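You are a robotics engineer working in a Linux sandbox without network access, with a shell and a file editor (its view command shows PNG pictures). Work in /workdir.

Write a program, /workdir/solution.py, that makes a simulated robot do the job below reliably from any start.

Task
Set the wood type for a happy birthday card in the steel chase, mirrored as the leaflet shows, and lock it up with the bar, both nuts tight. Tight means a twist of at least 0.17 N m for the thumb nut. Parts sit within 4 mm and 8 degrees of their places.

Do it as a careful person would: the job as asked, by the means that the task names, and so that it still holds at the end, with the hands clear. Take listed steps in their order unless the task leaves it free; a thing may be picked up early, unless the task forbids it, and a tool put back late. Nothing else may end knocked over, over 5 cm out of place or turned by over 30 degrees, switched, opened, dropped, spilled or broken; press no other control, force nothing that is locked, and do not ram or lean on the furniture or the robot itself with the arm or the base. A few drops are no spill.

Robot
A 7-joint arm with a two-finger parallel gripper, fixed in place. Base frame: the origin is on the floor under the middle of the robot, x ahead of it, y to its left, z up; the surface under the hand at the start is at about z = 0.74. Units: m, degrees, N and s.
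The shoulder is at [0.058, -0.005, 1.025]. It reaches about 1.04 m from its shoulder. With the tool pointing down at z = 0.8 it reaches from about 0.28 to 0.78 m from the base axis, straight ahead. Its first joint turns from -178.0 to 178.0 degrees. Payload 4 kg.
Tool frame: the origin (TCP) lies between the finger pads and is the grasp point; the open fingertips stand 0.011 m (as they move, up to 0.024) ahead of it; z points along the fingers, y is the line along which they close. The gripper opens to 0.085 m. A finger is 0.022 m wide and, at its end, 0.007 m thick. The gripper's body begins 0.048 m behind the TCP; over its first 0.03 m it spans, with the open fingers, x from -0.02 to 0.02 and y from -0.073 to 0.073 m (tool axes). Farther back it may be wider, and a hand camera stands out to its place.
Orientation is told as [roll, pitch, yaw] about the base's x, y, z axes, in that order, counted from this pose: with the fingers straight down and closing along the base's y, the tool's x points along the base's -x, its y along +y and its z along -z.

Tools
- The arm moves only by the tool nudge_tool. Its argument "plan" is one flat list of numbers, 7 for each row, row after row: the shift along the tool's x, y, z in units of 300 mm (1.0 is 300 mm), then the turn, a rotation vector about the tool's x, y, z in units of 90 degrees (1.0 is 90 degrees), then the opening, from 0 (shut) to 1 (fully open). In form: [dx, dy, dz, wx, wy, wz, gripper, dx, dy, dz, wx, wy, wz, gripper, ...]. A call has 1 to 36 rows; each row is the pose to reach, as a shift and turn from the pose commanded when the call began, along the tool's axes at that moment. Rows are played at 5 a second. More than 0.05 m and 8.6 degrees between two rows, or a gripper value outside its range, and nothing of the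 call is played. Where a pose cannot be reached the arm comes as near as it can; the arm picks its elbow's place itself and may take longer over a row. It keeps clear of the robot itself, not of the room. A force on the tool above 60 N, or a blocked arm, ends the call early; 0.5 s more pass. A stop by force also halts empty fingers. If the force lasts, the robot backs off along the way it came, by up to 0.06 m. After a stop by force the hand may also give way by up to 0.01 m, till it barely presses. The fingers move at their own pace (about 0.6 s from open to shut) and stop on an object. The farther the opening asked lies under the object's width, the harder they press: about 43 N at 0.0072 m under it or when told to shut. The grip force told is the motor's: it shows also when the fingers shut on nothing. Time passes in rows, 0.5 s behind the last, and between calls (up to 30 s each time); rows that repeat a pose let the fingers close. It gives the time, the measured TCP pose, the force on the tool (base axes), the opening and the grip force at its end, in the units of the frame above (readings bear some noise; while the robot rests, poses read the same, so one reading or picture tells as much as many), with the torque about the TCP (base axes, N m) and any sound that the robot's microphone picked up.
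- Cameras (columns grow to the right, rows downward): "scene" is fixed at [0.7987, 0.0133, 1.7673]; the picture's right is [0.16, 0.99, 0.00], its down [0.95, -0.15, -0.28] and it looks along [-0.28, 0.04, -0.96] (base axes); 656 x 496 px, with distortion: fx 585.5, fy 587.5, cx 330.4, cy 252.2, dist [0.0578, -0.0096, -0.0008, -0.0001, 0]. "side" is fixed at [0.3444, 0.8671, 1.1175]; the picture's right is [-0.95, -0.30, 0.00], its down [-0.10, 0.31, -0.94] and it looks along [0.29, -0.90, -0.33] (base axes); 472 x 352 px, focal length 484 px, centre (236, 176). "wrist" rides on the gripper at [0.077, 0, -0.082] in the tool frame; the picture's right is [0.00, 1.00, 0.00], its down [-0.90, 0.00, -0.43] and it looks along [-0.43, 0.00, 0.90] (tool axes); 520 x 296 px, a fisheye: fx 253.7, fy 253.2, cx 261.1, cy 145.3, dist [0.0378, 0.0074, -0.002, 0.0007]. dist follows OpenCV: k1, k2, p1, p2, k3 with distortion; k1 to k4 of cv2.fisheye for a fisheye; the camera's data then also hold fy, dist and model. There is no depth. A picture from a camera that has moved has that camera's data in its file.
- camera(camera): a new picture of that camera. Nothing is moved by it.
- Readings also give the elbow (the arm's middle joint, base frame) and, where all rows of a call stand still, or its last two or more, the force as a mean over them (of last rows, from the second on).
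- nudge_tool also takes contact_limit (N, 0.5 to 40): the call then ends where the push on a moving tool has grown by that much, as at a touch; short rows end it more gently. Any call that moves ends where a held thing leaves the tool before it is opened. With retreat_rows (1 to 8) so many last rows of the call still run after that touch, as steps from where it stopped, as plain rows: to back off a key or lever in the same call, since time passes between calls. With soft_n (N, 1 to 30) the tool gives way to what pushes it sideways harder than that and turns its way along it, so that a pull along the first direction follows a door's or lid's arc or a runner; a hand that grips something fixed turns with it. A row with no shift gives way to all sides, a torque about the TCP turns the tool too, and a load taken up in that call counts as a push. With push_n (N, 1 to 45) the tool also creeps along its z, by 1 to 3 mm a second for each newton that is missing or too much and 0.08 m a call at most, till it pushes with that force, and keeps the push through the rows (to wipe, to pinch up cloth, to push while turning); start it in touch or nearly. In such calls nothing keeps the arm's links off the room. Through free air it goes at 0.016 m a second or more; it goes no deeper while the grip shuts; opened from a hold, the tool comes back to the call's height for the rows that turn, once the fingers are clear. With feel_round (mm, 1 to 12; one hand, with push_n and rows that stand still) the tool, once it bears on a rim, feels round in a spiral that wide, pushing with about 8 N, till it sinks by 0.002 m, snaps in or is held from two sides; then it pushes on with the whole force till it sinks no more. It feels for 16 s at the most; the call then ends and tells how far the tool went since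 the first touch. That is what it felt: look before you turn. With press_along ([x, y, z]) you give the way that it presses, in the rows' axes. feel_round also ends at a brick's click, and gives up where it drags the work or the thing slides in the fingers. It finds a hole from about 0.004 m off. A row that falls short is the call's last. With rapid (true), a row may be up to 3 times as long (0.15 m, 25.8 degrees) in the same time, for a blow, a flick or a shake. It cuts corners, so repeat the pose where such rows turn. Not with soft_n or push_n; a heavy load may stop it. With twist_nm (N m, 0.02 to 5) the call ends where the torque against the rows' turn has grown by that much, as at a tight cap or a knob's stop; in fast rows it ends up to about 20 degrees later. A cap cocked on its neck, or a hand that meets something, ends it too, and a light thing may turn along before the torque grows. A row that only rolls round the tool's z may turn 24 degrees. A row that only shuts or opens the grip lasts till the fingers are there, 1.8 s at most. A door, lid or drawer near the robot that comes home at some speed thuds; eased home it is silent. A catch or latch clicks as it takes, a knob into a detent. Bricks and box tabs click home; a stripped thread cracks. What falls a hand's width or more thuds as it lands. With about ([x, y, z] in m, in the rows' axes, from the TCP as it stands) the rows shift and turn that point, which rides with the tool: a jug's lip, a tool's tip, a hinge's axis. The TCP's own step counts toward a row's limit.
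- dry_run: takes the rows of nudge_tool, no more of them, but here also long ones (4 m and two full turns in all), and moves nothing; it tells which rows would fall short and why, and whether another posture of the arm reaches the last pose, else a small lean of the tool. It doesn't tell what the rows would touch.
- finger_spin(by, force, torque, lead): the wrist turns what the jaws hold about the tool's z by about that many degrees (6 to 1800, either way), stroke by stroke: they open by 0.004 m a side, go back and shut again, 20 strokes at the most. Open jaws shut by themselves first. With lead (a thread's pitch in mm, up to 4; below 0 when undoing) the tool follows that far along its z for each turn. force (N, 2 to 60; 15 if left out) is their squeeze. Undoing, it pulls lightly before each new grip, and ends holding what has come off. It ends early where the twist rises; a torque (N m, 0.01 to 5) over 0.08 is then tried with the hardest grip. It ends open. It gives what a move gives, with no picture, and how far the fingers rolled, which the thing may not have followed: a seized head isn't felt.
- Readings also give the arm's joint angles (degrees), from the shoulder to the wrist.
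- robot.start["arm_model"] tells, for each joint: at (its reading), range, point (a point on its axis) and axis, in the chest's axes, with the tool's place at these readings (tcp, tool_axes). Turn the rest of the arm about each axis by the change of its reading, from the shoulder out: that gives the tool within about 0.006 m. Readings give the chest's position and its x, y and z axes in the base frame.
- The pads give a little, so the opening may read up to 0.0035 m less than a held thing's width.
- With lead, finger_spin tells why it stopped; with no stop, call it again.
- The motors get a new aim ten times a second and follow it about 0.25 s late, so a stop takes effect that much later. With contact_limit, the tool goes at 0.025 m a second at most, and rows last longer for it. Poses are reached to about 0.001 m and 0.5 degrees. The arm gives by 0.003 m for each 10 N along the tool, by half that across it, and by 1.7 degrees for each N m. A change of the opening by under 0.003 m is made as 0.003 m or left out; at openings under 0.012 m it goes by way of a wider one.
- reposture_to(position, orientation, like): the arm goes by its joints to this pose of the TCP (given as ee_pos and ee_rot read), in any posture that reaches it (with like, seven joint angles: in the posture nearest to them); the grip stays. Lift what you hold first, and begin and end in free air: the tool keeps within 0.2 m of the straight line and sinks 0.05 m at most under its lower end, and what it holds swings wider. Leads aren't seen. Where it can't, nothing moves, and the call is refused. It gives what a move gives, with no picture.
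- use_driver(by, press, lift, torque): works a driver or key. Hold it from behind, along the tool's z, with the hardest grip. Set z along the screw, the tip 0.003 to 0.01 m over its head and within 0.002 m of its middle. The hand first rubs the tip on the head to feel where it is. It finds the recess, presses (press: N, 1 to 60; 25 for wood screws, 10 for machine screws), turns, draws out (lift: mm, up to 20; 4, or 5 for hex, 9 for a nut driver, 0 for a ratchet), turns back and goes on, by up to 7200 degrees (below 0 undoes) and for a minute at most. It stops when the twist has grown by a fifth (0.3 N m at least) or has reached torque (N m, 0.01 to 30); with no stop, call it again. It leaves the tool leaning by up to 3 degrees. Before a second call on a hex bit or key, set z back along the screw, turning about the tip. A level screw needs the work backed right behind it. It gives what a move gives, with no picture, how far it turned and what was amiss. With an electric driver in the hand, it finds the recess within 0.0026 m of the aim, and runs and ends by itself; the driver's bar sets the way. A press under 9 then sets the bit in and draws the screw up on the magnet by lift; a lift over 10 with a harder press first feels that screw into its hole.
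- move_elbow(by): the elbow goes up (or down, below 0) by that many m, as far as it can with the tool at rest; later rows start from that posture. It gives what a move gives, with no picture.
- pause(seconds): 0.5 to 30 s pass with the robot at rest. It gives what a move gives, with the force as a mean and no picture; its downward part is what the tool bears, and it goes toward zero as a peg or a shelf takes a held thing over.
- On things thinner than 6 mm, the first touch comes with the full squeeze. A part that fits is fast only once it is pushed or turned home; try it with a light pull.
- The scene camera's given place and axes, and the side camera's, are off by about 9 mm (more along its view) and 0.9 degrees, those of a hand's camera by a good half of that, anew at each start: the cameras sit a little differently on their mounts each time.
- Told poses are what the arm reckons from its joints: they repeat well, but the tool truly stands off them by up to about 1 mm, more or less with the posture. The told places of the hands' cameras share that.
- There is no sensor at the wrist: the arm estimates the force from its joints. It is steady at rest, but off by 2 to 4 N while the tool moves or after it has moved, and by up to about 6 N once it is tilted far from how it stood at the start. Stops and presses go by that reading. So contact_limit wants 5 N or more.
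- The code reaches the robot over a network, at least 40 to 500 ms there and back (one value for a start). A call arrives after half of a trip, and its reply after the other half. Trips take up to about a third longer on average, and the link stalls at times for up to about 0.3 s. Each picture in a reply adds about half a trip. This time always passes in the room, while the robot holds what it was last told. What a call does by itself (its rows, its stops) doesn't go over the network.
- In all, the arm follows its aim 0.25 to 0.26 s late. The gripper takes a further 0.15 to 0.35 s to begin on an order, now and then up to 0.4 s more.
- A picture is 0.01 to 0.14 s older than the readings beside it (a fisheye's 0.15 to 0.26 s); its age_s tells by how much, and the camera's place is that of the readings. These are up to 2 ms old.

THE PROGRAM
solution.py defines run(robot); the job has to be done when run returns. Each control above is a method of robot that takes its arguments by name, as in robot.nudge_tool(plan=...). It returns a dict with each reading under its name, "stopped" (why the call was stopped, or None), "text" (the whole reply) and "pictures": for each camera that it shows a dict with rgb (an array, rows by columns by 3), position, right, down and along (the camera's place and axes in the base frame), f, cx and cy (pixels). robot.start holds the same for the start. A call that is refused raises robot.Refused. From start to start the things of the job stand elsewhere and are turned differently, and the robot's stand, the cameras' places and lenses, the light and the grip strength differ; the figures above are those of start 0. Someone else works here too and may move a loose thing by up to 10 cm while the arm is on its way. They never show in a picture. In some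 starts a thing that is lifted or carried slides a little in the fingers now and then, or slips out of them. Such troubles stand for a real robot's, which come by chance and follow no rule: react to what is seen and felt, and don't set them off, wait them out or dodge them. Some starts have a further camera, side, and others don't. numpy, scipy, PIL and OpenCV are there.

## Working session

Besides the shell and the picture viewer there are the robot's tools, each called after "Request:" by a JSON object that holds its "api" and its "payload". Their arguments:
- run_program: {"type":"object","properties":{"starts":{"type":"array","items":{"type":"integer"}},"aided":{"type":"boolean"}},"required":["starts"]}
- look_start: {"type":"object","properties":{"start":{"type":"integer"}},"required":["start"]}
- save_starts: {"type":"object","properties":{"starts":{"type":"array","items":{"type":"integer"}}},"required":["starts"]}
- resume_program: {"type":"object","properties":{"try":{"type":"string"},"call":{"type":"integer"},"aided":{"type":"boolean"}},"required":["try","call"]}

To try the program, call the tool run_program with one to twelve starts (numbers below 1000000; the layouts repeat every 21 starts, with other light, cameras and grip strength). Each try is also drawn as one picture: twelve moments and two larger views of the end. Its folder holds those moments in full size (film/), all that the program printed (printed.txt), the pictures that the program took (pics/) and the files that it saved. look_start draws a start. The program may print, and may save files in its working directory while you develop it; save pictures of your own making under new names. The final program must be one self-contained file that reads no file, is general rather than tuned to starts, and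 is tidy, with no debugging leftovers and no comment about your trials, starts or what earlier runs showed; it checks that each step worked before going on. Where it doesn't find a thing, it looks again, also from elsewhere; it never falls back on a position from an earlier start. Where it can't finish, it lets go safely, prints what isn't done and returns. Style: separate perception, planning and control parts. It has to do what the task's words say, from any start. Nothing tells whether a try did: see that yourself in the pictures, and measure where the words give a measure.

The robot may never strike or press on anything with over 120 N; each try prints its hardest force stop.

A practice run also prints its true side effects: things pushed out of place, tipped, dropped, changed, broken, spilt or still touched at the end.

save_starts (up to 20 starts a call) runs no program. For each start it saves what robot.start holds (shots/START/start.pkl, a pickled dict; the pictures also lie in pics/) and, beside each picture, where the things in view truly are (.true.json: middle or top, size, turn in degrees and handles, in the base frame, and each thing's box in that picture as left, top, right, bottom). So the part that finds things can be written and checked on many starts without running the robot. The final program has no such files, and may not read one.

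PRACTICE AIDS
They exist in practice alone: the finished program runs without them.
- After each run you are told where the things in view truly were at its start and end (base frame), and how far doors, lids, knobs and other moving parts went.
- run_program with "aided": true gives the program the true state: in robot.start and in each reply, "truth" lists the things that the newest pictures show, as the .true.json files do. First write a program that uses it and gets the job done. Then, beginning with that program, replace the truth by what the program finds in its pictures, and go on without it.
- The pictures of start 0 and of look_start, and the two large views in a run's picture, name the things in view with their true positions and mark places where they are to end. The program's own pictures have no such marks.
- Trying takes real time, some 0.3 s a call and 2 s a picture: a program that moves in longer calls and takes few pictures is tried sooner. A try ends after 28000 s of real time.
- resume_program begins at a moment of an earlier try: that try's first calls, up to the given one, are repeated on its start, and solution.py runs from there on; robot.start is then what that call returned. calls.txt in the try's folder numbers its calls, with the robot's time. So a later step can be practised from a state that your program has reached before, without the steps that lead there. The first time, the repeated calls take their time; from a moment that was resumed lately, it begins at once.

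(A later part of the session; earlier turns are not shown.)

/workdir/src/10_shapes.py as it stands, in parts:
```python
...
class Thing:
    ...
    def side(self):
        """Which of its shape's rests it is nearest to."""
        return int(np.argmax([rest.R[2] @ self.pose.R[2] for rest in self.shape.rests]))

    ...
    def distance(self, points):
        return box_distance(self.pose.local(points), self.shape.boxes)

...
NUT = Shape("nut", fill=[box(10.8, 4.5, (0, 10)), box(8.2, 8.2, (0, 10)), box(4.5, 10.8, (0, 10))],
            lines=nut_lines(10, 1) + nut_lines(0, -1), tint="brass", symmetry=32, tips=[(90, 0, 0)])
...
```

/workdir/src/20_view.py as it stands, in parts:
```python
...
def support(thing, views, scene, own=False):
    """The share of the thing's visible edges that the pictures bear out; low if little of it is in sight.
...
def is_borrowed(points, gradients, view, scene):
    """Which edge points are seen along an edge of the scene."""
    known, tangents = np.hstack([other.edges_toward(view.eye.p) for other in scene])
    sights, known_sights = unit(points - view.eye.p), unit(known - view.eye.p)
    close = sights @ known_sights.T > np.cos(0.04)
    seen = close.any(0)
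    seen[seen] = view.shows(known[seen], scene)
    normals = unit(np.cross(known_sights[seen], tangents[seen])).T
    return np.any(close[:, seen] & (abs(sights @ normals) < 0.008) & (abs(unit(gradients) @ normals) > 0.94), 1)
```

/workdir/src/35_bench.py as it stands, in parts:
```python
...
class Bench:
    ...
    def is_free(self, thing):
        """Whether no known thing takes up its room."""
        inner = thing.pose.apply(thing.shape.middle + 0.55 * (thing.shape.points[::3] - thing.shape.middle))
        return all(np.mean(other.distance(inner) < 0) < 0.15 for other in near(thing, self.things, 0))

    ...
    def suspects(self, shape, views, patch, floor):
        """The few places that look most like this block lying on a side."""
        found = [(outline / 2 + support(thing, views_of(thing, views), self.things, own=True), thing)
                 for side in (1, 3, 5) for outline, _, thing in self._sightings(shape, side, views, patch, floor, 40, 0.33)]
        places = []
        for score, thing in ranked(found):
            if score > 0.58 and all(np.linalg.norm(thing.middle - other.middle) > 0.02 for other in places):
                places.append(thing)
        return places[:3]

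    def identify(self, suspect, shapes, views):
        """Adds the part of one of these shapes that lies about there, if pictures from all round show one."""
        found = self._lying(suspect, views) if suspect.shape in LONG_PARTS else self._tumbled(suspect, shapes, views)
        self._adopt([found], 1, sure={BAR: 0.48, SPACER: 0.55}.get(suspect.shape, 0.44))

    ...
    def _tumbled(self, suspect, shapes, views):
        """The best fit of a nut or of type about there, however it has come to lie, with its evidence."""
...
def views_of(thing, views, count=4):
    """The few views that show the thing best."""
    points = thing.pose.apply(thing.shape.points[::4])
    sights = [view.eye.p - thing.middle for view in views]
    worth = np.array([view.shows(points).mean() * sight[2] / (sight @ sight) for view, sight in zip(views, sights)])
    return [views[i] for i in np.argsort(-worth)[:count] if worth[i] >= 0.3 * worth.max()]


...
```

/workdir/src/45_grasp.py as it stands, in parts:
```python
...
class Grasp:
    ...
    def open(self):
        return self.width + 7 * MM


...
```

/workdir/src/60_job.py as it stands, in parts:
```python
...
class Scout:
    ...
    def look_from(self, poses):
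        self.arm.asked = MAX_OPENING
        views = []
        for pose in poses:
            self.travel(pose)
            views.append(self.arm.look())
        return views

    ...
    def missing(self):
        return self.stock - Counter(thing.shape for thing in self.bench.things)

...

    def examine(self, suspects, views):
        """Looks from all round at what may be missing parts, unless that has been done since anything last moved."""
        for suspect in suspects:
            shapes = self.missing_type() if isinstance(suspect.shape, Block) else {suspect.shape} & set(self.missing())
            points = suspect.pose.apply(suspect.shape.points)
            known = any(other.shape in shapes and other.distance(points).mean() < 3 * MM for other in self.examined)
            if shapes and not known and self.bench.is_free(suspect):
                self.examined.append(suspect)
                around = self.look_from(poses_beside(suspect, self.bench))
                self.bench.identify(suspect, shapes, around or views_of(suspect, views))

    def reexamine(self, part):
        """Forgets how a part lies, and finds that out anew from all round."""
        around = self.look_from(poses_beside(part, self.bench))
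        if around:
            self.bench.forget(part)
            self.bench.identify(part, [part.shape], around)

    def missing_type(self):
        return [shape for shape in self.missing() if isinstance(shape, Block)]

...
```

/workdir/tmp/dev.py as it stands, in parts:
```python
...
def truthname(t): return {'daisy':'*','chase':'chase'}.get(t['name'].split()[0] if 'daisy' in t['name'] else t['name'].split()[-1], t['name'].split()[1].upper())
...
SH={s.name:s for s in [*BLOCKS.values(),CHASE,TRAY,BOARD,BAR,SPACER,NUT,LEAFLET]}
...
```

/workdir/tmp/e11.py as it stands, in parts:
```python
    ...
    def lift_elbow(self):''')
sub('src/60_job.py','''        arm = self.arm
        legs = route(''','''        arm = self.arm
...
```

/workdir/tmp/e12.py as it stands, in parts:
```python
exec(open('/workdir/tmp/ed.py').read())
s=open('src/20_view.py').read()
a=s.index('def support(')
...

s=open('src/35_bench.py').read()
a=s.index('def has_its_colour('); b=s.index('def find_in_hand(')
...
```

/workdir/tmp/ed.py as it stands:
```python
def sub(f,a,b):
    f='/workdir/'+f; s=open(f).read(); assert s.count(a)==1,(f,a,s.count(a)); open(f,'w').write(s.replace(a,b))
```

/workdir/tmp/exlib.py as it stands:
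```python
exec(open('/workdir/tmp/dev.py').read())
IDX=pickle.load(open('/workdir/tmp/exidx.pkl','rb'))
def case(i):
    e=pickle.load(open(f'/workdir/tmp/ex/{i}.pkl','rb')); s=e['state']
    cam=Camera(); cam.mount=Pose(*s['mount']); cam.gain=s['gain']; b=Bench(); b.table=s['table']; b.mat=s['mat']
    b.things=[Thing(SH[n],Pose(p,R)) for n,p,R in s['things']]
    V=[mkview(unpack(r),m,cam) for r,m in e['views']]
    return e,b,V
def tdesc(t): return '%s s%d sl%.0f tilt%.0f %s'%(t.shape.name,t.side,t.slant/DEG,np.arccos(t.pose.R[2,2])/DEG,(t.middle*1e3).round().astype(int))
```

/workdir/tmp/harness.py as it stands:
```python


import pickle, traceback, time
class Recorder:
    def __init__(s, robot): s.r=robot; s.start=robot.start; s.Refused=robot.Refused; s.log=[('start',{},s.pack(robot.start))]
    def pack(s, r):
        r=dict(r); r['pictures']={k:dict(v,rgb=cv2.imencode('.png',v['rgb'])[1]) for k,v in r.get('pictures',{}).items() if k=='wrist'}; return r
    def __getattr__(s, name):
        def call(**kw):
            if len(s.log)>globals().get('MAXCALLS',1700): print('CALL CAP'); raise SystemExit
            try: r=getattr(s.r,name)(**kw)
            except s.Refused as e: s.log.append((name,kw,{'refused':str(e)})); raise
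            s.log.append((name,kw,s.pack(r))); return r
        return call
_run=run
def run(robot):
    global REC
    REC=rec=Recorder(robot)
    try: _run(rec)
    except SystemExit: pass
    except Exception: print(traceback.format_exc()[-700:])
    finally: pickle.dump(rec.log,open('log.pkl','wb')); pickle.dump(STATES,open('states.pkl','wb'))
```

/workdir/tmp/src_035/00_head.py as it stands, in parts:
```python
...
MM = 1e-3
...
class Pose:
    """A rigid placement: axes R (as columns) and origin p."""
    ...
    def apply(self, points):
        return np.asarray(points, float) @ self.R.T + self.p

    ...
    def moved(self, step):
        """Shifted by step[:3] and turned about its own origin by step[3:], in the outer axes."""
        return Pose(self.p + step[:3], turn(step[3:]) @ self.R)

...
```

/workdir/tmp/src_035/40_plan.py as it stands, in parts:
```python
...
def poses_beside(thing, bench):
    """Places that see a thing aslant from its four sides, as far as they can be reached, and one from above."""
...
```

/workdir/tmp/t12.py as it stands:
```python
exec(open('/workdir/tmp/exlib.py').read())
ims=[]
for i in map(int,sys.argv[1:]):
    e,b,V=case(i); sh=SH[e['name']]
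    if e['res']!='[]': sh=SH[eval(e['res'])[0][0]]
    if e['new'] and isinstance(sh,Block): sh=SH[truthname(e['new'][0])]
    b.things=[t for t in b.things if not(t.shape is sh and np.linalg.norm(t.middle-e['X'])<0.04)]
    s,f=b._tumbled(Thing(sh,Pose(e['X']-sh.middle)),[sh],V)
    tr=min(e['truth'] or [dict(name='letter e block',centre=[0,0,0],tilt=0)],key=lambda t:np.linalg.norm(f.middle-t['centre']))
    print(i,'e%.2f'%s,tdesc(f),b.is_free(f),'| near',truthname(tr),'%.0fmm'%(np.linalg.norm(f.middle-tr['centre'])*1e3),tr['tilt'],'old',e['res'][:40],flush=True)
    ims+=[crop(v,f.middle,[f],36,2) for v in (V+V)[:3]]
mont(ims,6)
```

View /workdir/tmp/a.png

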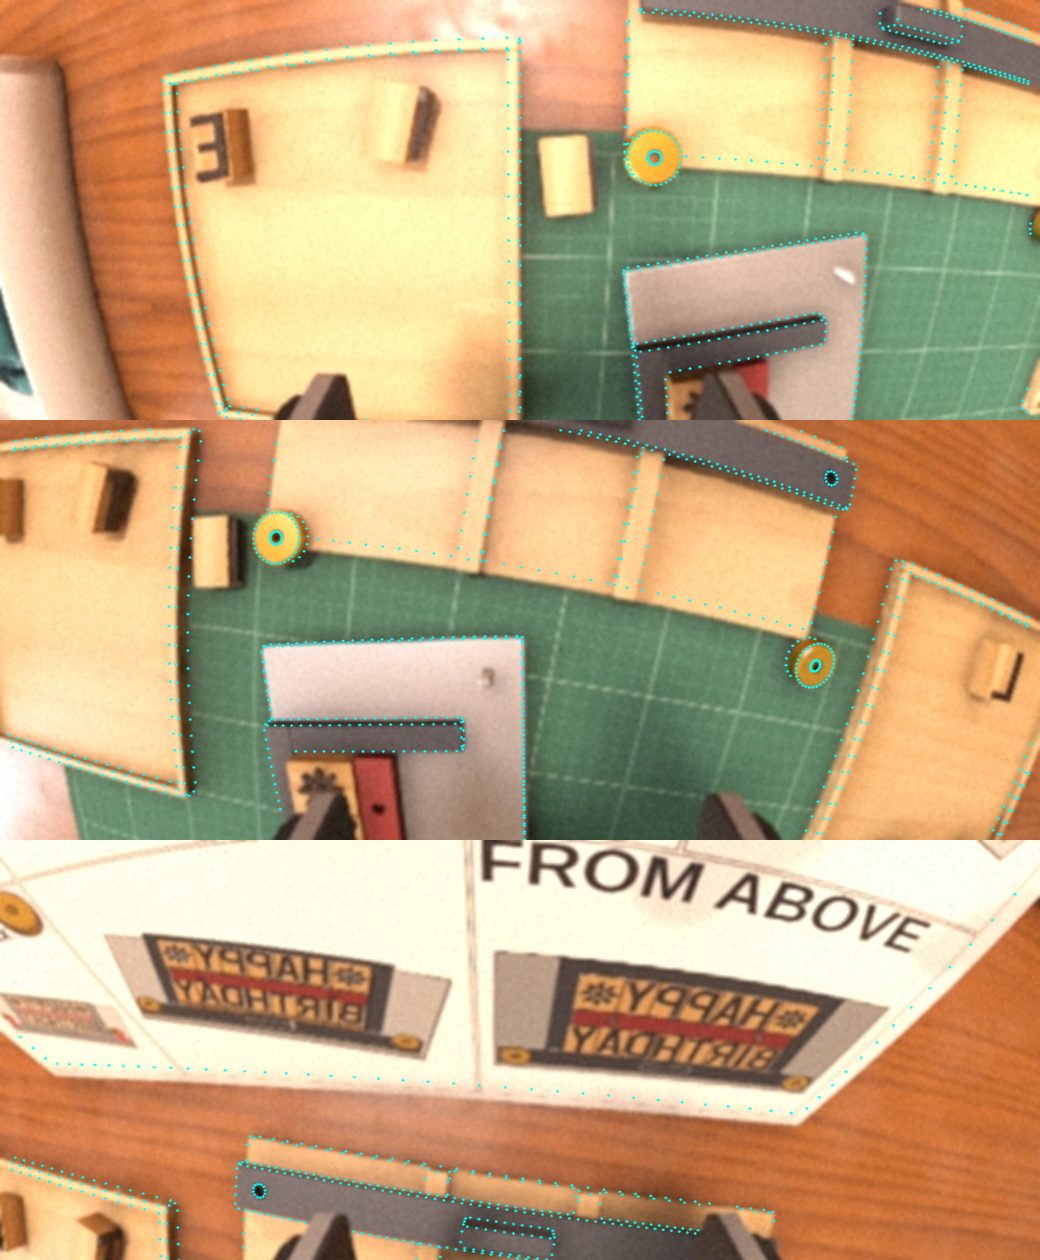

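```bash
cd /workdir; cat > tmp/e13.py <<'EOF'
exec(open('/workdir/tmp/ed.py').read())
sub('src/20_view.py','abs(sights @ normals) < 0.008','abs(sights @ normals) < 0.013')
sub('src/35_bench.py','        return places[:3]\n','        return places\n')
sub('src/35_bench.py','"""The few places that look most like this block lying on a side."""','"""The places that look like this block lying on a side, the likeliest first."""')
s=open('src/60_job.py').read()
a=s.index('    def examine('); b=s.index('    def reexamine(')
s=s[:a]+'''    def examine(self, suspects, views):
        """Looks from all round at up to three suspects, but not again at those since which nothing was moved."""
        def shapes_for(suspect):
            return self.missing_type() if isinstance(suspect.shape, Block) else {suspect.shape} & set(self.missing())

        def is_open_case(suspect):
            points, shapes = suspect.pose.apply(suspect.shape.points), shapes_for(suspect)
            return shapes and self.bench.is_free(suspect) and not any(
                other.shape in shapes and other.distance(points).mean() < 3 * MM for other in self.examined)

        for suspect in itertools.islice(filter(is_open_case, suspects), 3):
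            self.examined.append(suspect)
            around = self.look_from(poses_beside(suspect, self.bench))
            self.bench.identify(suspect, shapes_for(suspect), around or views_of(suspect, views))

'''+s[b:]
open('src/60_job.py','w').write(s)
EOF
python tmp/e13.py; cat > tmp/t19.py <<'EOF'
exec(open('/workdir/tmp/exlib.py').read())
k=int(sys.argv[1])
L=[l.split() for f in (0,1) for l in open(f'tmp/t17_{f}.txt') if l.startswith('o0')]
sel=[int(l[3]) for l in L if 0.24<float(l[0][1:])<0.76 or 'nut' in l]
for i in sel[k::2]:
    e,b,V=case(i); sh=SH[e['name']]
    if e['new'] and isinstance(sh,Block): sh=SH[truthname(e['new'][0])]
    if e['res']!='[]': sh=SH[eval(e['res'])[0][0]]; b.things=[t for t in b.things if not(t.shape is sh and np.linalg.norm(t.middle-e['X'])<0.04)]
    o,f=b._tumbled(Thing(sh,Pose(e['X']-sh.middle)),[sh],V)
    if not f: continue
    tr=min(e['truth'] or [dict(name='letter e block',centre=[0,0,0],tilt=0)],key=lambda t:np.linalg.norm(f.middle-t['centre']))
    dist=np.linalg.norm(f.middle-tr['centre'])
    print('o%.2f'%o,i,e['d'][1:3]+e['d'][9:],len(V),tdesc(f),'TRUE' if dist<0.004 or sh is NUT else '%.0fmm'%(dist*1e3),' '.join('%.2f'%support(f,[v],b.things,True) for v in V),flush=True)
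EOF
export OMP_NUM_THREADS=1 OPENBLAS_NUM_THREADS=1; (timeout 560 python -u tmp/t19.py 0 > tmp/t19_0.txt 2>&1 &) ; timeout 560 python -u tmp/t19.py 1 > tmp/t19_1.txt 2>&1; sleep 10;  grep -h TRUE tmp/t19_?.txt | sort | head -8; echo; grep -hv TRUE tmp/t19_?.txt | sort -r | head -8;  timeout 300 python -u tmp/t18.py 036_start95 321 T "(714,335,756)" 282 830 9
```

```text
o0.55 355 3545 5 nut s1 sl1 tilt89 [ 669 -124  753] TRUE 0.50 0.46 0.44 0.66 0.64
o0.57 528 3695 5 T s1 sl0 tilt90 [714 335 755] TRUE 0.42 0.58 0.61 0.51 0.57
o0.64 5 2731 5 A s0 sl2 tilt2 [557  47 756] TRUE 0.77 0.73 0.47 0.62 0.33
o0.65 240 3544 5 Y s5 sl1 tilt179 [652   0 758] TRUE 0.66 0.44 0.68 0.72 0.67
o0.65 244 3544 5 B s1 sl0 tilt90 [ 538 -224  757] TRUE 0.64 0.59 0.59 0.69 0.61
o0.65 97 3044 5 Y s4 sl0 tilt90 [620 -17 757] TRUE 0.65 0.80 0.58 0.57 0.69
o0.66 225 3455 5 I s2 sl1 tilt91 [707 343 751] TRUE 0.57 0.69 0.68 0.61 0.71
o0.67 521 3693 4 I s2 sl0 tilt90 [774 177 746] TRUE 0.88 0.73 0.71 0.66

o0.50 335 3544 5 P s5 sl15 tilt165 [567  -9 760] 11mm 0.48 0.30 0.48 0.28 0.69
o0.48 11 2837 5 P s5 sl11 tilt169 [ 592 -243  751] 138mm 0.39 0.48 0.34 0.61 0.60
o0.39 195 3455 5 I s2 sl20 tilt70 [503  76 777] 19mm 0.16 0.66 0.00 0.44 0.22
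o0.38 539 3695 5 T s2 sl3 tilt87 [685 124 755] 120mm 0.75 0.23 0.54 0.19 0.14
o0.38 222 3455 4 I s5 sl13 tilt167 [776   1 767] 188mm 0.15 0.25 0.75 0.28
o0.35 533 3695 3 T s2 sl14 tilt104 [751 565 770] 233mm 0.18 0.56 0.29
o0.35 403 3552 5 T s2 sl3 tilt93 [567  23 776] 18mm 0.06 0.01 0.32 0.24 0.31
o0.34 587 3695 5 T s5 sl18 tilt162 [708  96 750] 155mm 0.24 0.04 0.46 0.38 0.39
286 off [-4. 44.] 63 8s TRUE ['0.83', '0.73'] FALSE ['0.60', '0.55', '0.52', '0.51', '0.48', '0.47']
323 off [-15.  40.] 78 10s TRUE ['0.70'] FALSE ['0.77', '0.64', '0.61', '0.56', '0.55', '0.52']
359 off [-79. 116.] 58 7s TRUE ['0.72', '0.38'] FALSE ['0.77', '0.73', '0.70', '0.69', '0.67', '0.65']
371 off [-88. -54.] 100 10s TRUE ['0.64'] FALSE ['0.84', '0.72', '0.63', '0.61', '0.55', '0.55']
418 off [ 92. 120.] 76 8s TRUE ['0.69', '0.66'] FALSE ['0.73', '0.59', '0.57', '0.56', '0.52', '0.50']
436 off [ 91. -58.] 99 11s TRUE ['0.62'] FALSE ['0.56', '0.50', '0.50', '0.48', '0.47', '0.46']
462 off [-268.  125.] 40 6s TRUE [] FALSE ['0.79', '0.63', '0.60', '0.59', '0.58', '0.57']
499 off [-250.  -55.] 110 13s TRUE [] FALSE ['0.55', '0.51', '0.46', '0.46', '0.46', '0.45']
505 off [ -88. -236.] 95 10s TRUE [] FALSE ['0.74', '0.71', '0.70', '0.68', '0.68', '0.66']
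```

```bash
cd /workdir; sed -i 's/SPACER: 0.55}.get(suspect.shape, 0.44)/SPACER: 0.55}.get(suspect.shape, 0.46)/' src/35_bench.py; grep -B6 -A10 "did not come up" runs/036_start93/trace.txt runs/036_start99/trace.txt -h | cut -c1-170; grep -B26 -A12 "does not go in" runs/036_start84/trace.txt | cut -c1-150; python tmp/t12.py 11 | cut -c1-100
```

```text
   chase True 0.84 0.1 -0.1 -0.1 0.0 0.0 -0.0
   confirm B True 0.61 moved 1.0 -0.9 -0.0 0.0 0.0 -0.8 slot 1.3 0.0 -0.0 0.0 0.0 -0.8
   chase True 0.89 0.1 -0.0 -0.0 0.0 0.0 0.1
== #399 t716 the bar
   confirm bar True 0.65 moved 1.1 0.6 -0.1 0.0 -0.0 0.5 
   #404 move STOP stopped in row 5: the held thing left the too at 288.4 113.8 27.6 0.2 0.4 -54.0 F 0.7 -0.7 -2.5
  !! TROUBLE #406 it did not come up
  recover #406 
   adopt [('bar', 0, '4', '776.7 -173.9 758.6')] ['0.70'] doubt []
   examined bar 775.8 -174.2 763.9 5 -> [('bar', 0)]
   adopt [] ['0.67', '0.58', '0.55', '0.49', '0.47', '0.44'] doubt ['I', 'I']
   missing []
   chase True 0.86 0.1 0.0 0.1 0.0 0.0 -0.1
== #429 t776 the bar
   confirm bar True 0.76 moved -0.2 -0.1 -0.1 0.0 0.0 0.0 
   #434 picked at 776.8 -173.8 758.6 side 0 slant 4 w 38.8 open 40.0 grasp 0.0 -1.7 32.9 tilt 7 j -15.4 71.7 1.9 27.0 -6.7 75.9 11.7
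   in hand: ('-0.1 0.5 0.2 0.3 1.1 0.2', '0.82')
--
   chase True 0.78 -0.0 -0.1 0.0 -0.0 0.0 -0.0
   confirm B True 0.71 moved 0.1 -2.3 0.0 -0.0 -0.0 0.4 slot 2.3 0.1 0.0 0.0 -0.0 0.4
   chase True 0.62 -0.6 0.4 -0.3 0.0 -0.0 0.1
== #293 t534 the bar
   confirm bar True 0.69 moved 0.5 -1.6 -0.0 -0.0 -0.0 0.1 
   #298 move STOP stopped in row 5: the held thing left the too at 1.2 220.3 28.3 0.3 -0.6 0.6 F 1.5 0.6 0.2
  !! TROUBLE #300 it did not come up
  recover #300 
   adopt [('bar', 0, '0', '772.1 -50.1 764.6')] ['0.63'] doubt []
   examined bar 771.4 -50.0 764.6 5 -> [('bar', 0)]
   missing []
   chase True 0.87 0.4 -0.5 -0.0 -0.0 0.0 -0.0
== #323 t594 the bar
   confirm bar True 0.71 moved -0.1 -0.4 -0.0 -0.0 -0.0 0.0 
   #328 picked at 772.1 -50.2 764.5 side 0 slant 0 w 38.8 open 39.9 grasp 0.0 -4.3 32.1 tilt 7 j -7.0 63.3 -7.8 45.9 7.2 64.0 1.5
   in hand: ('-0.2 -0.1 0.2 0.2 -0.1 0.1', '0.76')
   chase True 0.98 0.1 -0.4 0.0 -0.0 0.0 -0.0
== #176 t318 Y in the bottom row
   confirm Y True 0.85 moved -0.1 0.2 0.0 -0.0 -0.0 -0.3 
   #181 picked at 743.7 -116.9 751.9 side 0 slant 0 w 21.5 open 21.6 grasp 0.0 0.0 37.3 tilt 0 j -9.3 67.6 1.3 36.6 -0.9 75.7 -5.4
   in hand: ('-1.1 -0.0 1.9 0.0 0.9 -0.5', '0.60')
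   chase True 0.78 -0.3 0.0 0.1 0.0 -0.0 0.0
   #185 move  at 8.2 -1.5 12.5 0.3 0.1 -0.0 F 0.1 -0.2 -0.4
   #186 move STOP stopped in row 9: the force on the tool chang at 1.5 0.9 12.9 0.3 0.1 0.1 F 2.1 -0.4 -0.5
   in hand: ('-0.9 0.0 2.1 -0.1 0.7 -0.1', '0.51')
   chase True 0.82 0.3 -0.1 0.0 0.0 -0.0 -0.0
   #192 move STOP stopped in row 9: the force on the tool chang at 2.3 0.6 11.1 0.1 -0.1 -0.3 F 1.8 0.9 -0.5
   in hand: ('0.0 0.0 -0.3 0.0 -0.1 0.2', '0.54')
   chase True 0.82 -0.0 0.2 -0.0 0.0 -0.0 0.0
   #197 move  at 9.5 -1.1 12.4 -0.2 -0.1 0.0 F 1.0 0.2 -1.4
   #198 move STOP stopped in row 9: the force on the tool chang at 2.8 0.4 11.3 -0.2 -0.1 0.0 F 0.9 -0.3 -1.9
   in hand: ('0.1 0.0 -0.3 0.1 -0.1 -0.2', '0.54')
   chase True 0.84 -0.1 -0.3 0.0 0.0 -0.0 0.0
   #203 move  at 8.2 -2.3 12.4 0.1 0.0 0.2 F -0.1 -0.0 -2.0
   #204 move STOP stopped in row 9: the force on the tool chang at 1.3 -0.0 11.7 0.1 0.0 0.2 F 0.9 0.1 -1.9
   in hand: ('0.1 -0.0 -0.3 0.1 0.0 0.0', '0.53')
   chase True 0.83 0.4 0.2 0.0 0.0 -0.0 -0.0
   #209 move  at 6.6 -1.6 12.9 -0.2 -0.0 -0.2 F 1.3 1.5 -2.8
   #210 move STOP stopped in row 9: the force on the tool chang at 0.8 0.2 12.1 -0.2 0.1 -0.2 F 0.5 -0.9 -0.8
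   in hand: ('0.1 -0.0 -0.3 0.1 -0.1 -0.1', '0.58')
   chase True 0.83 0.2 0.1 0.1 0.0 0.0 0.1
   #215 move  at 7.9 -0.4 12.5 0.2 0.1 0.3 F -0.8 1.2 -1.9
   #216 move STOP stopped in row 9: the force on the tool chang at 2.0 1.5 12.2 0.2 0.1 0.3 F 0.2 0.3 -1.2
  !! TROUBLE #217 it does not go in
  recover #217 
   chase True 0.77 -0.4 0.1 -0.1 0.0 0.0 -0.1
   adopt [] ['0.59', '0.52', '0.50', '0.49', '0.44', '0.42'] doubt ['I']
   missing []
== #229 t400 Y in the bottom row
   confirm Y True 0.81 moved -0.1 1.8 -0.0 0.0 0.0 -0.7 
   #234 picked at 464.9 286.7 751.6 side 0 slant 0 w 21.5 open 21.6 grasp 0.0 0.0 37.3 tilt 0 j 15.2 47.4 -33.3 94.0 32.7 48.7 62.4
   in hand: ('-0.0 -0.2 0.1 0.2 -0.1 -0.3', '0.59')
   chase True 0.77 0.0 -0.3 0.1 -0.0 -0.0 0.1
   #238 move  at 8.5 -1.5 12.9 -0.0 -0.3 -0.1 F -0.1 0.3 -1.0
   #239 move  at 2.5 0.1 4.2 -0.0 -0.2 -0.1 F -0.7 -1.6 -1.0
   #240 move  at 0.7 0.2 3.9 -0.0 -0.2 -0.1 F -1.0 -0.5 -1.9
11 e0.48 P s5 sl11 tilt169 [ 592 -243  751] True | near * 138mm 0 old []
```

View /workdir/tmp/a.png

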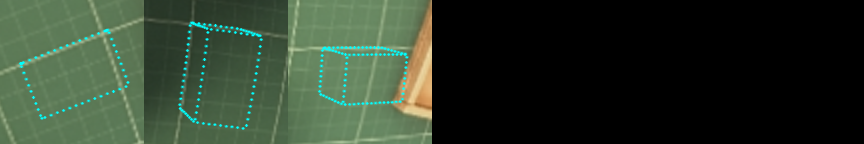

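```bash
cd /workdir && wc -l src/*.py && ls tmp | head -100 && cat build.sh
```

```text
    90 src/00_head.py
   228 src/10_shapes.py
    27 src/15_hand.py
   148 src/20_view.py
   256 src/30_find.py
   348 src/35_bench.py
   189 src/40_plan.py
   252 src/45_grasp.py
   107 src/50_arm.py
   551 src/60_job.py
  2196 total
60_bak.py
a.png
a0.png
a1.png
a2.png
a95.png
b.png
ba.py
bar43.pkl
chasefit.npy
cov1.pkl
cov2.pkl
dev.py
e1.py
e10.py
e11.py
e12.py
e13.py
e2.py
e3.py
e4.py
e5.py
e6.py
e7.py
e8.py
e9.py
ed.py
ex
exidx.pkl
exlib.py
f1.py
f2.py
g1.py
g2.py
g3.py
g4.py
g5.py
g6.py
g7.py
glyph.py
harness.py
he0.npy
id_024_start72.pkl
id_024_start74.pkl
inhand.pkl
l1.py
l2.py
lab.py
letters.pkl
like.pkl
m.py
m_scene.png
m_side.png
m_wrist.png
mk_inhand.py
mkex.py
mkset.py
mont.py
o1
o1.py
o1.txt
o2.py
o2.txt
ov.py
ov2.py
own.py
p1.py
raw_0_scene.png
raw_0_side.png
raw_0_wrist.png
raw_10_scene.png
raw_10_side.png
raw_10_wrist.png
raw_11_scene.png
raw_11_side.png
raw_11_wrist.png
raw_12_scene.png
raw_12_side.png
raw_12_wrist.png
raw_13_scene.png
raw_13_side.png
raw_13_wrist.png
raw_14_scene.png
raw_14_side.png
raw_14_wrist.png
raw_15_scene.png
raw_15_side.png
raw_15_wrist.png
raw_16_scene.png
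raw_16_side.png
raw_16_wrist.png
raw_17_scene.png
raw_17_side.png
raw_17_wrist.png
raw_18_scene.png
raw_18_side.png
raw_18_wrist.png
raw_19_scene.png
raw_19_side.png
raw_19_wrist.png
#!/bin/sh
cd /workdir; cat src/*.py > solution.py
if [ "$1" = resume ]; then python - "$2" "$3" >> solution.py <<'P'
import sys,pickle,base64
s=pickle.load(open(f'/workdir/runs/{sys.argv[1]}/states.pkl','rb'))[int(sys.argv[2])]
print('\nRESUME=%r\nCALL0=%s'%(base64.b64encode(pickle.dumps(s)),sys.argv[2]))
P
fi
[ "$1" = final ] || cat tmp/trace.py tmp/harness.py >> solution.py
[ -n "$EXTRA" ] && cat $EXTRA >> solution.py
python -m py_compile solution.py
```

```bash
cd /workdir && cat src/35_bench.py
```

```text
# =============================================================================
# Perception: what stands where
# =============================================================================

RESTING = (4, 4, 0.1, 0.1, 0.1, 10)
LEANING = (4, 4, 5, 6, 6, 10)
TUMBLING = (4, 4, 4, 10, 10, 10)
SLIDING = (3, 3, 0.1, 0.03, 0.03, 2)
ON_STUD = (0.4, 0.4, 3, 1, 1, 0.1)
NARROW, MIDDLING, WIDE = (3, 2, 1.5), (4, 2.5, 1.5), (12, 8, 5, 3, 2, 1.5)
WAYS = np.array([(1, 0, 0), (-1, 0, 0), (0, 1, 0), (0, -1, 0)])
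FIXTURES = (LEAFLET, CHASE, TRAY, BOARD)
LONG_PARTS = (BAR, SPACER)


def ranked(scored):
    """Pairs of a score and a thing, the highest score first."""
    return sorted(scored, key=lambda entry: -entry[0])


def best(scored):
    return ranked(scored)[0]


class Bench:
    """The things on the table, as they were last seen. Those in `fast` are held in the chase and move only with it."""

    def __init__(self, table=TABLE):
        self.table = table
        self.things, self.fast = [], []
        self.mat = np.zeros((0, 3))

    def all(self, *shapes):
        return [thing for thing in self.things if thing.shape in shapes]

    @property
    def chase(self):
        return self.all(CHASE)[0]

    def extent(self):
        """The middle and half the size of the part of the table where the work lies."""
        places = np.array([thing.pose.p[:2] for thing in self.all(CHASE, TRAY, BOARD)])
        return (places.min(0) + places.max(0)) / 2, np.ptp(places, axis=0) / 2 + 0.17

    def beyond_work(self, points):
        """How far points lie outside the area that the chase, the trays, the board and the mat span."""
        corners = np.vstack([self.mat, *(t.pose.apply(t.shape.corners) for t in self.all(CHASE, TRAY, BOARD))])
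        sides = ConvexHull(corners[:, :2]).equations
        return (points[:, :2] @ sides[:, :2].T + sides[:, 2]).max(1)

    def floor(self, places):
        """The height of the table, or of the trays, board, chase and bar on it, at these places."""
        heights = np.full(len(places), self.table)
        for thing in self.all(CHASE, TRAY, BOARD, BAR):
            q, (low, high) = thing.pose.local(places)[:, None, :2], thing.shape.broad.transpose(1, 0, 2)
            over = np.all((q > low[:, :2]) & (q < high[:, :2]), 2)
            heights = np.maximum(heights, np.where(over, thing.pose.p[2] + high[:, 2], 0).max(1))
        return heights

    def restings(self, guess):
        """The ways in which a level thing about there would come to rest; on a step it leans, on the type it stays."""
        if guess.shape in FIXTURES:
            return [guess]
        if guess.foot > self.table + 0.02:
            points = guess.pose.apply(guess.shape.points)
            borne = any(other.distance(points).min() < 5 * MM for other in near(guess, self.things))
            return [guess] if borne or self.in_chase(guess) else []
        corners = guess.pose.apply(guess.shape.corners)
        top = np.r_[guess.middle[:2], corners[:, 2].max()]
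        foot = np.unique(np.round(guess.pose.apply(guess.shape.points) - top, 4) * [1, 1, 0], axis=0)
        foot = np.vstack([foot, foot / 2])
        floors = [self.floor(top + shift + foot) for shift in [0, *(4 * MM * WAYS)]]
        leaning = [linprog(UP, -(foot + UP), -heights, bounds=[(-0.7, 0.7), (-0.7, 0.7), (None, None)]).x
                   if np.ptp(heights) else heights[0] * UP for heights in floors]
        planes = []
        for plane in [*leaning, floors[0].max() * UP]:
            if all(abs((foot + UP) @ (plane - other)).max() > 1.5 * MM for other in planes):
                planes.append(plane)
        things = []
        for a, b, height in planes:
            lean = unit(np.array([b, -a, 0])) * np.arctan(np.hypot(a, b))
            origin = np.r_[top[:2], height + np.ptp(corners[:, 2])]
            things.append(Thing(guess.shape, Pose(origin, turn(lean)) @ guess.pose.shifted(-top)))
        return things

    def forget(self, thing):
        self.things = [other for other in self.things if other is not thing]

    def is_laid_out(self, thing):
        """Whether it lies upright on the board, as the spacer and the bar do before the work begins."""
        return thing.side == 0 and any(board.distance(thing.pose.p[None])[0] < 0.01 for board in self.all(BOARD))

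    def is_free(self, thing):
        """Whether no known thing takes up its room."""
        inner = thing.pose.apply(thing.shape.middle + 0.55 * (thing.shape.points[::3] - thing.shape.middle))
        return all(np.mean(other.distance(inner) < 0) < 0.15 for other in near(thing, self.things, 0))

    def settle(self, guesses, views, instead_of=None, spans=(5, 3, 2, 1.5)):
        """The best fit near some guesses, with its evidence: as it rests, unless the pictures plainly say otherwise."""
        if not guesses:
            return 0.0, None
        scene = [thing for thing in self.things if thing is not instead_of]
        fits = [fit(guess, views, scene, LEANING if guess.slant > DEG and len(views) > 1 else RESTING, spans)
                for guess in guesses]
        score, thing = best((evidence(thing, views, scene) - min(0.2 * thing.slant, 0.06), thing) for thing in fits)
        if len(views) > 1 and score < 0.62 and thing.shape not in FIXTURES:
            free = fit(thing, views, scene, LEANING, spans)
            if evidence(free, views, scene) > score + 0.12:
                return evidence(free, views, scene), free
        return score, thing

    def discover(self, shape, views, patch, count=1, floor=0.0):
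        """Adds up to `count` things of a shape that show plainly about that high up, and returns the doubtful ones."""
        found = []
        sure = 0.55 if shape in FIXTURES else 1.4
        for side in range(len(shape.rests)):
            for outline, score, thing in self._sightings(shape, side, views, patch, floor, count + 4, 0.3):
                mistakable = not self.is_laid_out(thing) if shape in LONG_PARTS else side > 0
                found.append((min(outline + score, sure) if mistakable else outline + score, thing))
        return self._adopt(found, count, sure, likely=0.95)

    def _sightings(self, shape, side, views, patch, floor, count, least):
        """Where a shape may rest on that side: how well the outline matches, the evidence, and the fitted thing."""
        for outline, guess in scan_outline(shape, side, self.table + floor, views, patch, self.all(LEAFLET), count):
            restings = [thing for thing in self.restings(guess) if self.is_free(thing)] if outline > least else []
            if restings:
                close = views_of(guess, views)
                score, thing = self.settle(restings, close)
                if has_its_colour(thing, close, self.things):
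                    yield outline, score, thing

    def discover_type(self, views, patch, floor):
        """Adds the blocks whose inked faces show plainly, and returns the doubtful ones."""
        found = []
        for guesses in scan_glyphs(self.table + floor + Block.RELIEF * MM, views, patch, self.all(LEAFLET)):
            close = views_of(guesses[0], views)
            if self.is_free(guesses[0]) and is_inked_wood(guesses[0], close):
                restings = [thing for guess in guesses for thing in self.restings(guess)]
                found.append(self.settle(restings, close, spans=(3, 2, 1.5)))
        return self._adopt(found, len(found), sure=0.7 if floor < 0.02 else 1, likely=0.55)

    def suspects(self, shape, views, patch, floor):
        """The places that look like this block lying on a side, the likeliest first."""
        found = [(outline / 2 + support(thing, views_of(thing, views), self.things, own=True), thing)
                 for side in (1, 3, 5) for outline, _, thing in self._sightings(shape, side, views, patch, floor, 40, 0.33)]
        places = []
        for score, thing in ranked(found):
            if score > 0.58 and all(np.linalg.norm(thing.middle - other.middle) > 0.02 for other in places):
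                places.append(thing)
        return places

    def identify(self, suspect, shapes, views):
        """Adds the part of one of these shapes that lies about there, if pictures from all round show one."""
        found = self._lying(suspect, views) if suspect.shape in LONG_PARTS else self._tumbled(suspect, shapes, views)
        self._adopt([found], 1, sure={BAR: 0.48, SPACER: 0.55}.get(suspect.shape, 0.46))

    def _lying(self, suspect, views):
        """The best fit of a long part about there, on any of its sides, with its evidence."""
        def best_among(guesses):
            return self.settle([thing for guess in guesses for thing in self.restings(guess)], views, spans=MIDDLING)

        shape = suspect.shape
        found = best_among(suspect.relaid(shape, rest, k * 90 * DEG) for rest in shape.rests for k in range(4))
        along = nudged(found[1] or suspect, np.outer(range(-12, 13, 4), WAYS[0]))
        return best([found, best_among(shifted.relaid(shape, rest) for rest in shape.rests for shifted in along)])

    def _tumbled(self, suspect, shapes, views):
        """The best fit of a nut or of type about there, however it has come to lie, with its evidence."""
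        scene, patch = self.things, Patch(suspect.middle[:2], 0.018, 2 * MM)
        places = np.vstack([patch.at(self.table + z * MM).reshape(-1, 3) for z in range(5, 48, 2)])
        places = places[np.min([thing.distance(places) for thing in scene], 0) > 4 * MM]
        bodies = [fit(guess, views, scene, TUMBLING) for body in {BODIES[shape] for shape in shapes}
                  for guess in scan_attitudes(body, places, views, 30)]
        bodies = [body for body in bodies if body.foot > self.table - 3 * MM and self.is_free(body)]
        if not bodies:
            return 0.0, None
        score, body = best((support(body, views, scene, own=True), body) for body in bodies)
        fits = [fit(guess, views, scene, TUMBLING, NARROW) for shape in shapes for guess in fillings(body, shape)]
        return score, best((evidence(thing, views, scene, by_letter=False), thing) for thing in fits)[1]

    def discover_mat(self, views):
        """Notes places well within the open part of the cutting mat."""
        patch = Patch((0.6, 0), (0.3, 0.6), 0.005)
        green = patch.merge(views, self.table, self.all(LEAFLET), lambda colours: tint_of(colours, "mat")[..., None])
        inner = ndimage.distance_transform_edt(cv2.blur(green, (3, 3)) > 0.5) * patch.cell > 0.03
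        places = patch.at(self.table)[::3, ::3][inner[::3, ::3]]
        self.mat = places[np.linalg.norm(places - self.chase.pose.p, axis=1) < 0.3]

    def follow_chase(self, views):
        """Refits the chase, and moves what lies in it along. False if it is not seen about where it was.

        The bar's edges run close to the plate's, so the two are first sought together and cannot be mixed up.
        """
        seat = self.chase.pose.apply(np.array([0, STUD_Y, PLATE_TOP]) * MM)
        bars = [bar for bar in self.all(BAR) if np.linalg.norm(bar.pose.p - seat) < 3 * MM]
        scene = [thing for thing in near(self.chase, self.things) if thing not in bars]

        def fitted(pose, spans):
            seen = fit(Thing(BARRED_CHASE if bars else CHASE, pose), views, scene, SLIDING, spans)
            return support(seen, views, scene), seen

        score, seen = best([fitted(self.chase.pose, spans) for spans in (NARROW, WIDE)])
        shifted = [fitted(seen.pose @ Pose(shift * MM), NARROW) for shift in [*3 * WAYS, *6 * WAYS[2:]]]
        score, seen = best([(score + 0.02, seen), *shifted])
        if score < (0.33 if bars else 0.4):
            return False
        self.move_chase(seen.pose)
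        self.move_chase(fit(self.chase, views, self.things, SLIDING, (2, 1.5)).pose)
        return True

    def move_chase(self, pose):
        for thing in filter(self.in_chase, self.things):
            thing.pose = pose @ self.chase.pose.inv() @ thing.pose
        self.chase.pose = pose

    def over_chase(self, place):
        return np.all(abs(self.chase.pose.local(place)[:2]) < CHASE.high[:2])

    def in_chase(self, thing):
        return thing.shape not in FIXTURES and self.over_chase(thing.middle)

    def confirm(self, thing, views):
        """Refits a known thing; False if the pictures do not show it about where it was."""
        views = views_of(thing, views)
        fits = [self.settle([thing], views, thing, spans) for spans in ((2, 1.5), (5, 3, 2, 1.5))]
        if max(score for score, _ in fits) < 0.7 or thing.shape in LONG_PARTS:
            fits.append(self.settle(nudged(thing, [*3 * WAYS, *6 * WAYS[:2]]), views, thing, MIDDLING))
        score, seen = best(fits)
        if thing.side and thing.shape in BODIES:  # its edges are faint, so only those that tell are counted
            score = support(seen, views, [other for other in self.things if other is not thing], own=True) + 0.1
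        if score > (0.55 if isinstance(thing.shape, Block) and thing.side == 0 else 0.45):
            thing.pose = seen.pose
            return True
        return False

    def reread(self, block, view):
        """Whether a close look bears out a block's letter and which way round it stands; corrects them if not."""
        turns = np.arange(0, 360, 45 if block.shape.name == "*" else 180) * DEG
        rivals = [Thing(shape, block.pose @ Pose.flat((0, 0, 0), angle)) for shape in BLOCKS.values()
                  if shape.width == block.shape.width for angle in turns[:len(turns) // (1 + shape.reversible)]]
        score, rival = self.settle(rivals, [view], block, (2, 1.5))
        if score < evidence(block, [view], self.things) + 0.05:
            return True
        block.shape, block.pose = rival.shape, rival.pose
        return False

    def gauge(self, nut, seat, view):
        """Refits a nut on a stud; False if it is not seen there."""
        fits = [fit(Thing(NUT, seat.shifted(z * MM * UP)), [view], [], ON_STUD, NARROW) for z in (0, 2, 4, 6)]
        score, seen = best((support(thing, [view], []), thing) for thing in fits)
        nut.pose = seen.pose
        return score > 0.45

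    def review(self, views, centre, radius):
        """Refits the parts about a place, and drops those that should be in plain sight there and are not."""
        for thing in [t for t in self.things if t.shape not in FIXTURES and t not in self.fast]:
            if np.linalg.norm((thing.middle - centre)[:2]) < radius + thing.shape.radius:
                clear = [view for view in views_of(thing, views) if in_plain_sight(thing, view, self.things)]
                if clear and not self.confirm(thing, clear):
                    self.forget(thing)

    def _adopt(self, found, count, sure, likely=np.inf):
        """Adds the best of the scored things, as far as they are sure; returns those that are only likely."""
        most = len(self.things) + count
        for score, thing in ranked(found):
            if score > sure and len(self.things) < most and self.is_free(thing):
                self.things.append(thing)
        return [thing for score, thing in ranked(found) if likely < score <= sure]


def nudged(thing, shifts):
    """The thing at places nearby, given in mm along and across it."""
    return [Thing(thing.shape, thing.pose.shifted(turn(thing.heading * UP) @ shift * MM)) for shift in shifts]


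def fillings(body, shape):
    """The ways in which a part may lie in that plain body's place; a nut's is the one nearest to its rests."""
    if shape is NUT:
        z = body.pose.R[:, 2] * np.sign(body.pose.R[2, 2])
        x = unit(np.cross(UP, z))
        axes = [np.c_[x, np.cross(z, x), z]]
    else:
        axes = [body.pose.R @ turn([0, quarters * 90 * DEG, 0]) @ turn(halves * np.pi * UP)
                for quarters in range(4) for halves in range(2)]
    return [Thing(shape, Pose(body.middle - R @ [0, 0, body.shape.middle[2]], R)) for R in axes]


def views_of(thing, views, count=4):
    """The few views that show the thing best."""
    points = thing.pose.apply(thing.shape.points[::4])
    sights = [view.eye.p - thing.middle for view in views]
    worth = np.array([view.shows(points).mean() * sight[2] / (sight @ sight) for view, sight in zip(views, sights)])
    return [views[i] for i in np.argsort(-worth)[:count] if worth[i] >= 0.3 * worth.max()]


def evidence(thing, views, scene, by_letter=True):
    """How well the pictures bear the thing out: 0.6 to 0.9 where it is there. Upright type counts by its letter."""
    edges = support(thing, views, scene)
    face = likeness(thing, views, scene) if isinstance(thing.shape, Block) else None
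    if face is None:
        return edges
    return (edges + 2 * face) / 3 if thing.side == 0 and by_letter else edges + 0.15 * (face - 0.3)


def in_plain_sight(thing, view, scene):
    points = thing.edges_toward(view.eye.p)[0]
    return unit(view.eye.p - thing.middle)[2] > 0.65 and view.shows(points, near(thing, scene)).mean() > 0.6


def is_inked_wood(block, views):
    """Whether there is wood about the block's face, and no wood's colour where its ink should be."""
    window, pattern = glyph_pattern(block.shape, 0.0, MM)
    colours = np.mean([view.sample(view.project(face_points(block))) for view in views], 0)
    inked = pattern[window > 0] < 0.7 * pattern.min()
    return (tint_of(colours[pattern[window > 0] > 0], "wood").mean() > 0.3
            and bareness(colours[inked]).mean() < 0.8 * bareness(colours[~inked]).mean())


def has_its_colour(thing, views, scene):
    """Whether a bar, or a small part on its side, looks like its material. Much else has outlines like theirs."""
    if thing.shape is BAR:
        points = thing.pose.apply(np.linspace([-125, 0, 3.4], [125, 0, 3.4], 40) * MM)
        colours = np.vstack([view.sample(view.project(points))[view.shows(points)] for view in views])
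        return np.sum(tint_of(colours, "grey") * ramp(colours[:, 1], 200, 150)) > 0.75 * len(colours)
    if thing.shape in BODIES and thing.side:
        body = BODIES[thing.shape]
        points, tint = thing.pose.apply(0.7 * body.points + 0.3 * body.middle), "golden" if body is NUT else "wood"
        shares = [np.mean(tint_of(view.sample(view.project(points)), tint) * view.shows(points, near(thing, scene)))
                  for view in views]
        return max(shares) > (0.35 if body is NUT else 0.55)
    return True


def find_in_hand(load, view):
    """The load as the picture shows it in the hand, where it may have slid; None if it is not seen."""
    fits = []
    for slid, swung, spans in [(0, 0, (3, 2, 1.5)), (0, 0, (7, 4, 2.5, 1.5)), (3, 0, (4, 2.5, 1.5)), (6, 0, (4, 2.5, 1.5)),
                               (0, 10, (7, 4, 2.5, 1.5)), (0, -10, (7, 4, 2.5, 1.5))]:
        guess = Thing(load.shape, view.hand @ load.pose.moved(np.array([0, 0, slid * MM, 0, swung * DEG, 0])))
        seen = fit(guess, [view], [], (0.7, 0.7, 0.7, 0.5, 1, 1), spans, view.hand.R)
        thing = Thing(load.shape, view.hand.inv() @ seen.pose)
        moved, swing = np.linalg.norm(thing.middle - load.middle) / MM, abs(load.pose.step_to(thing.pose)[4]) / DEG
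        shown = max(evidence(seen, [view], []), support(seen, [view], []) - 0.2)
        fits.append((shown - 0.025 * moved - 0.008 * swing, thing))
    score, thing = best(fits)
    return thing if score > 0.3 else None
```

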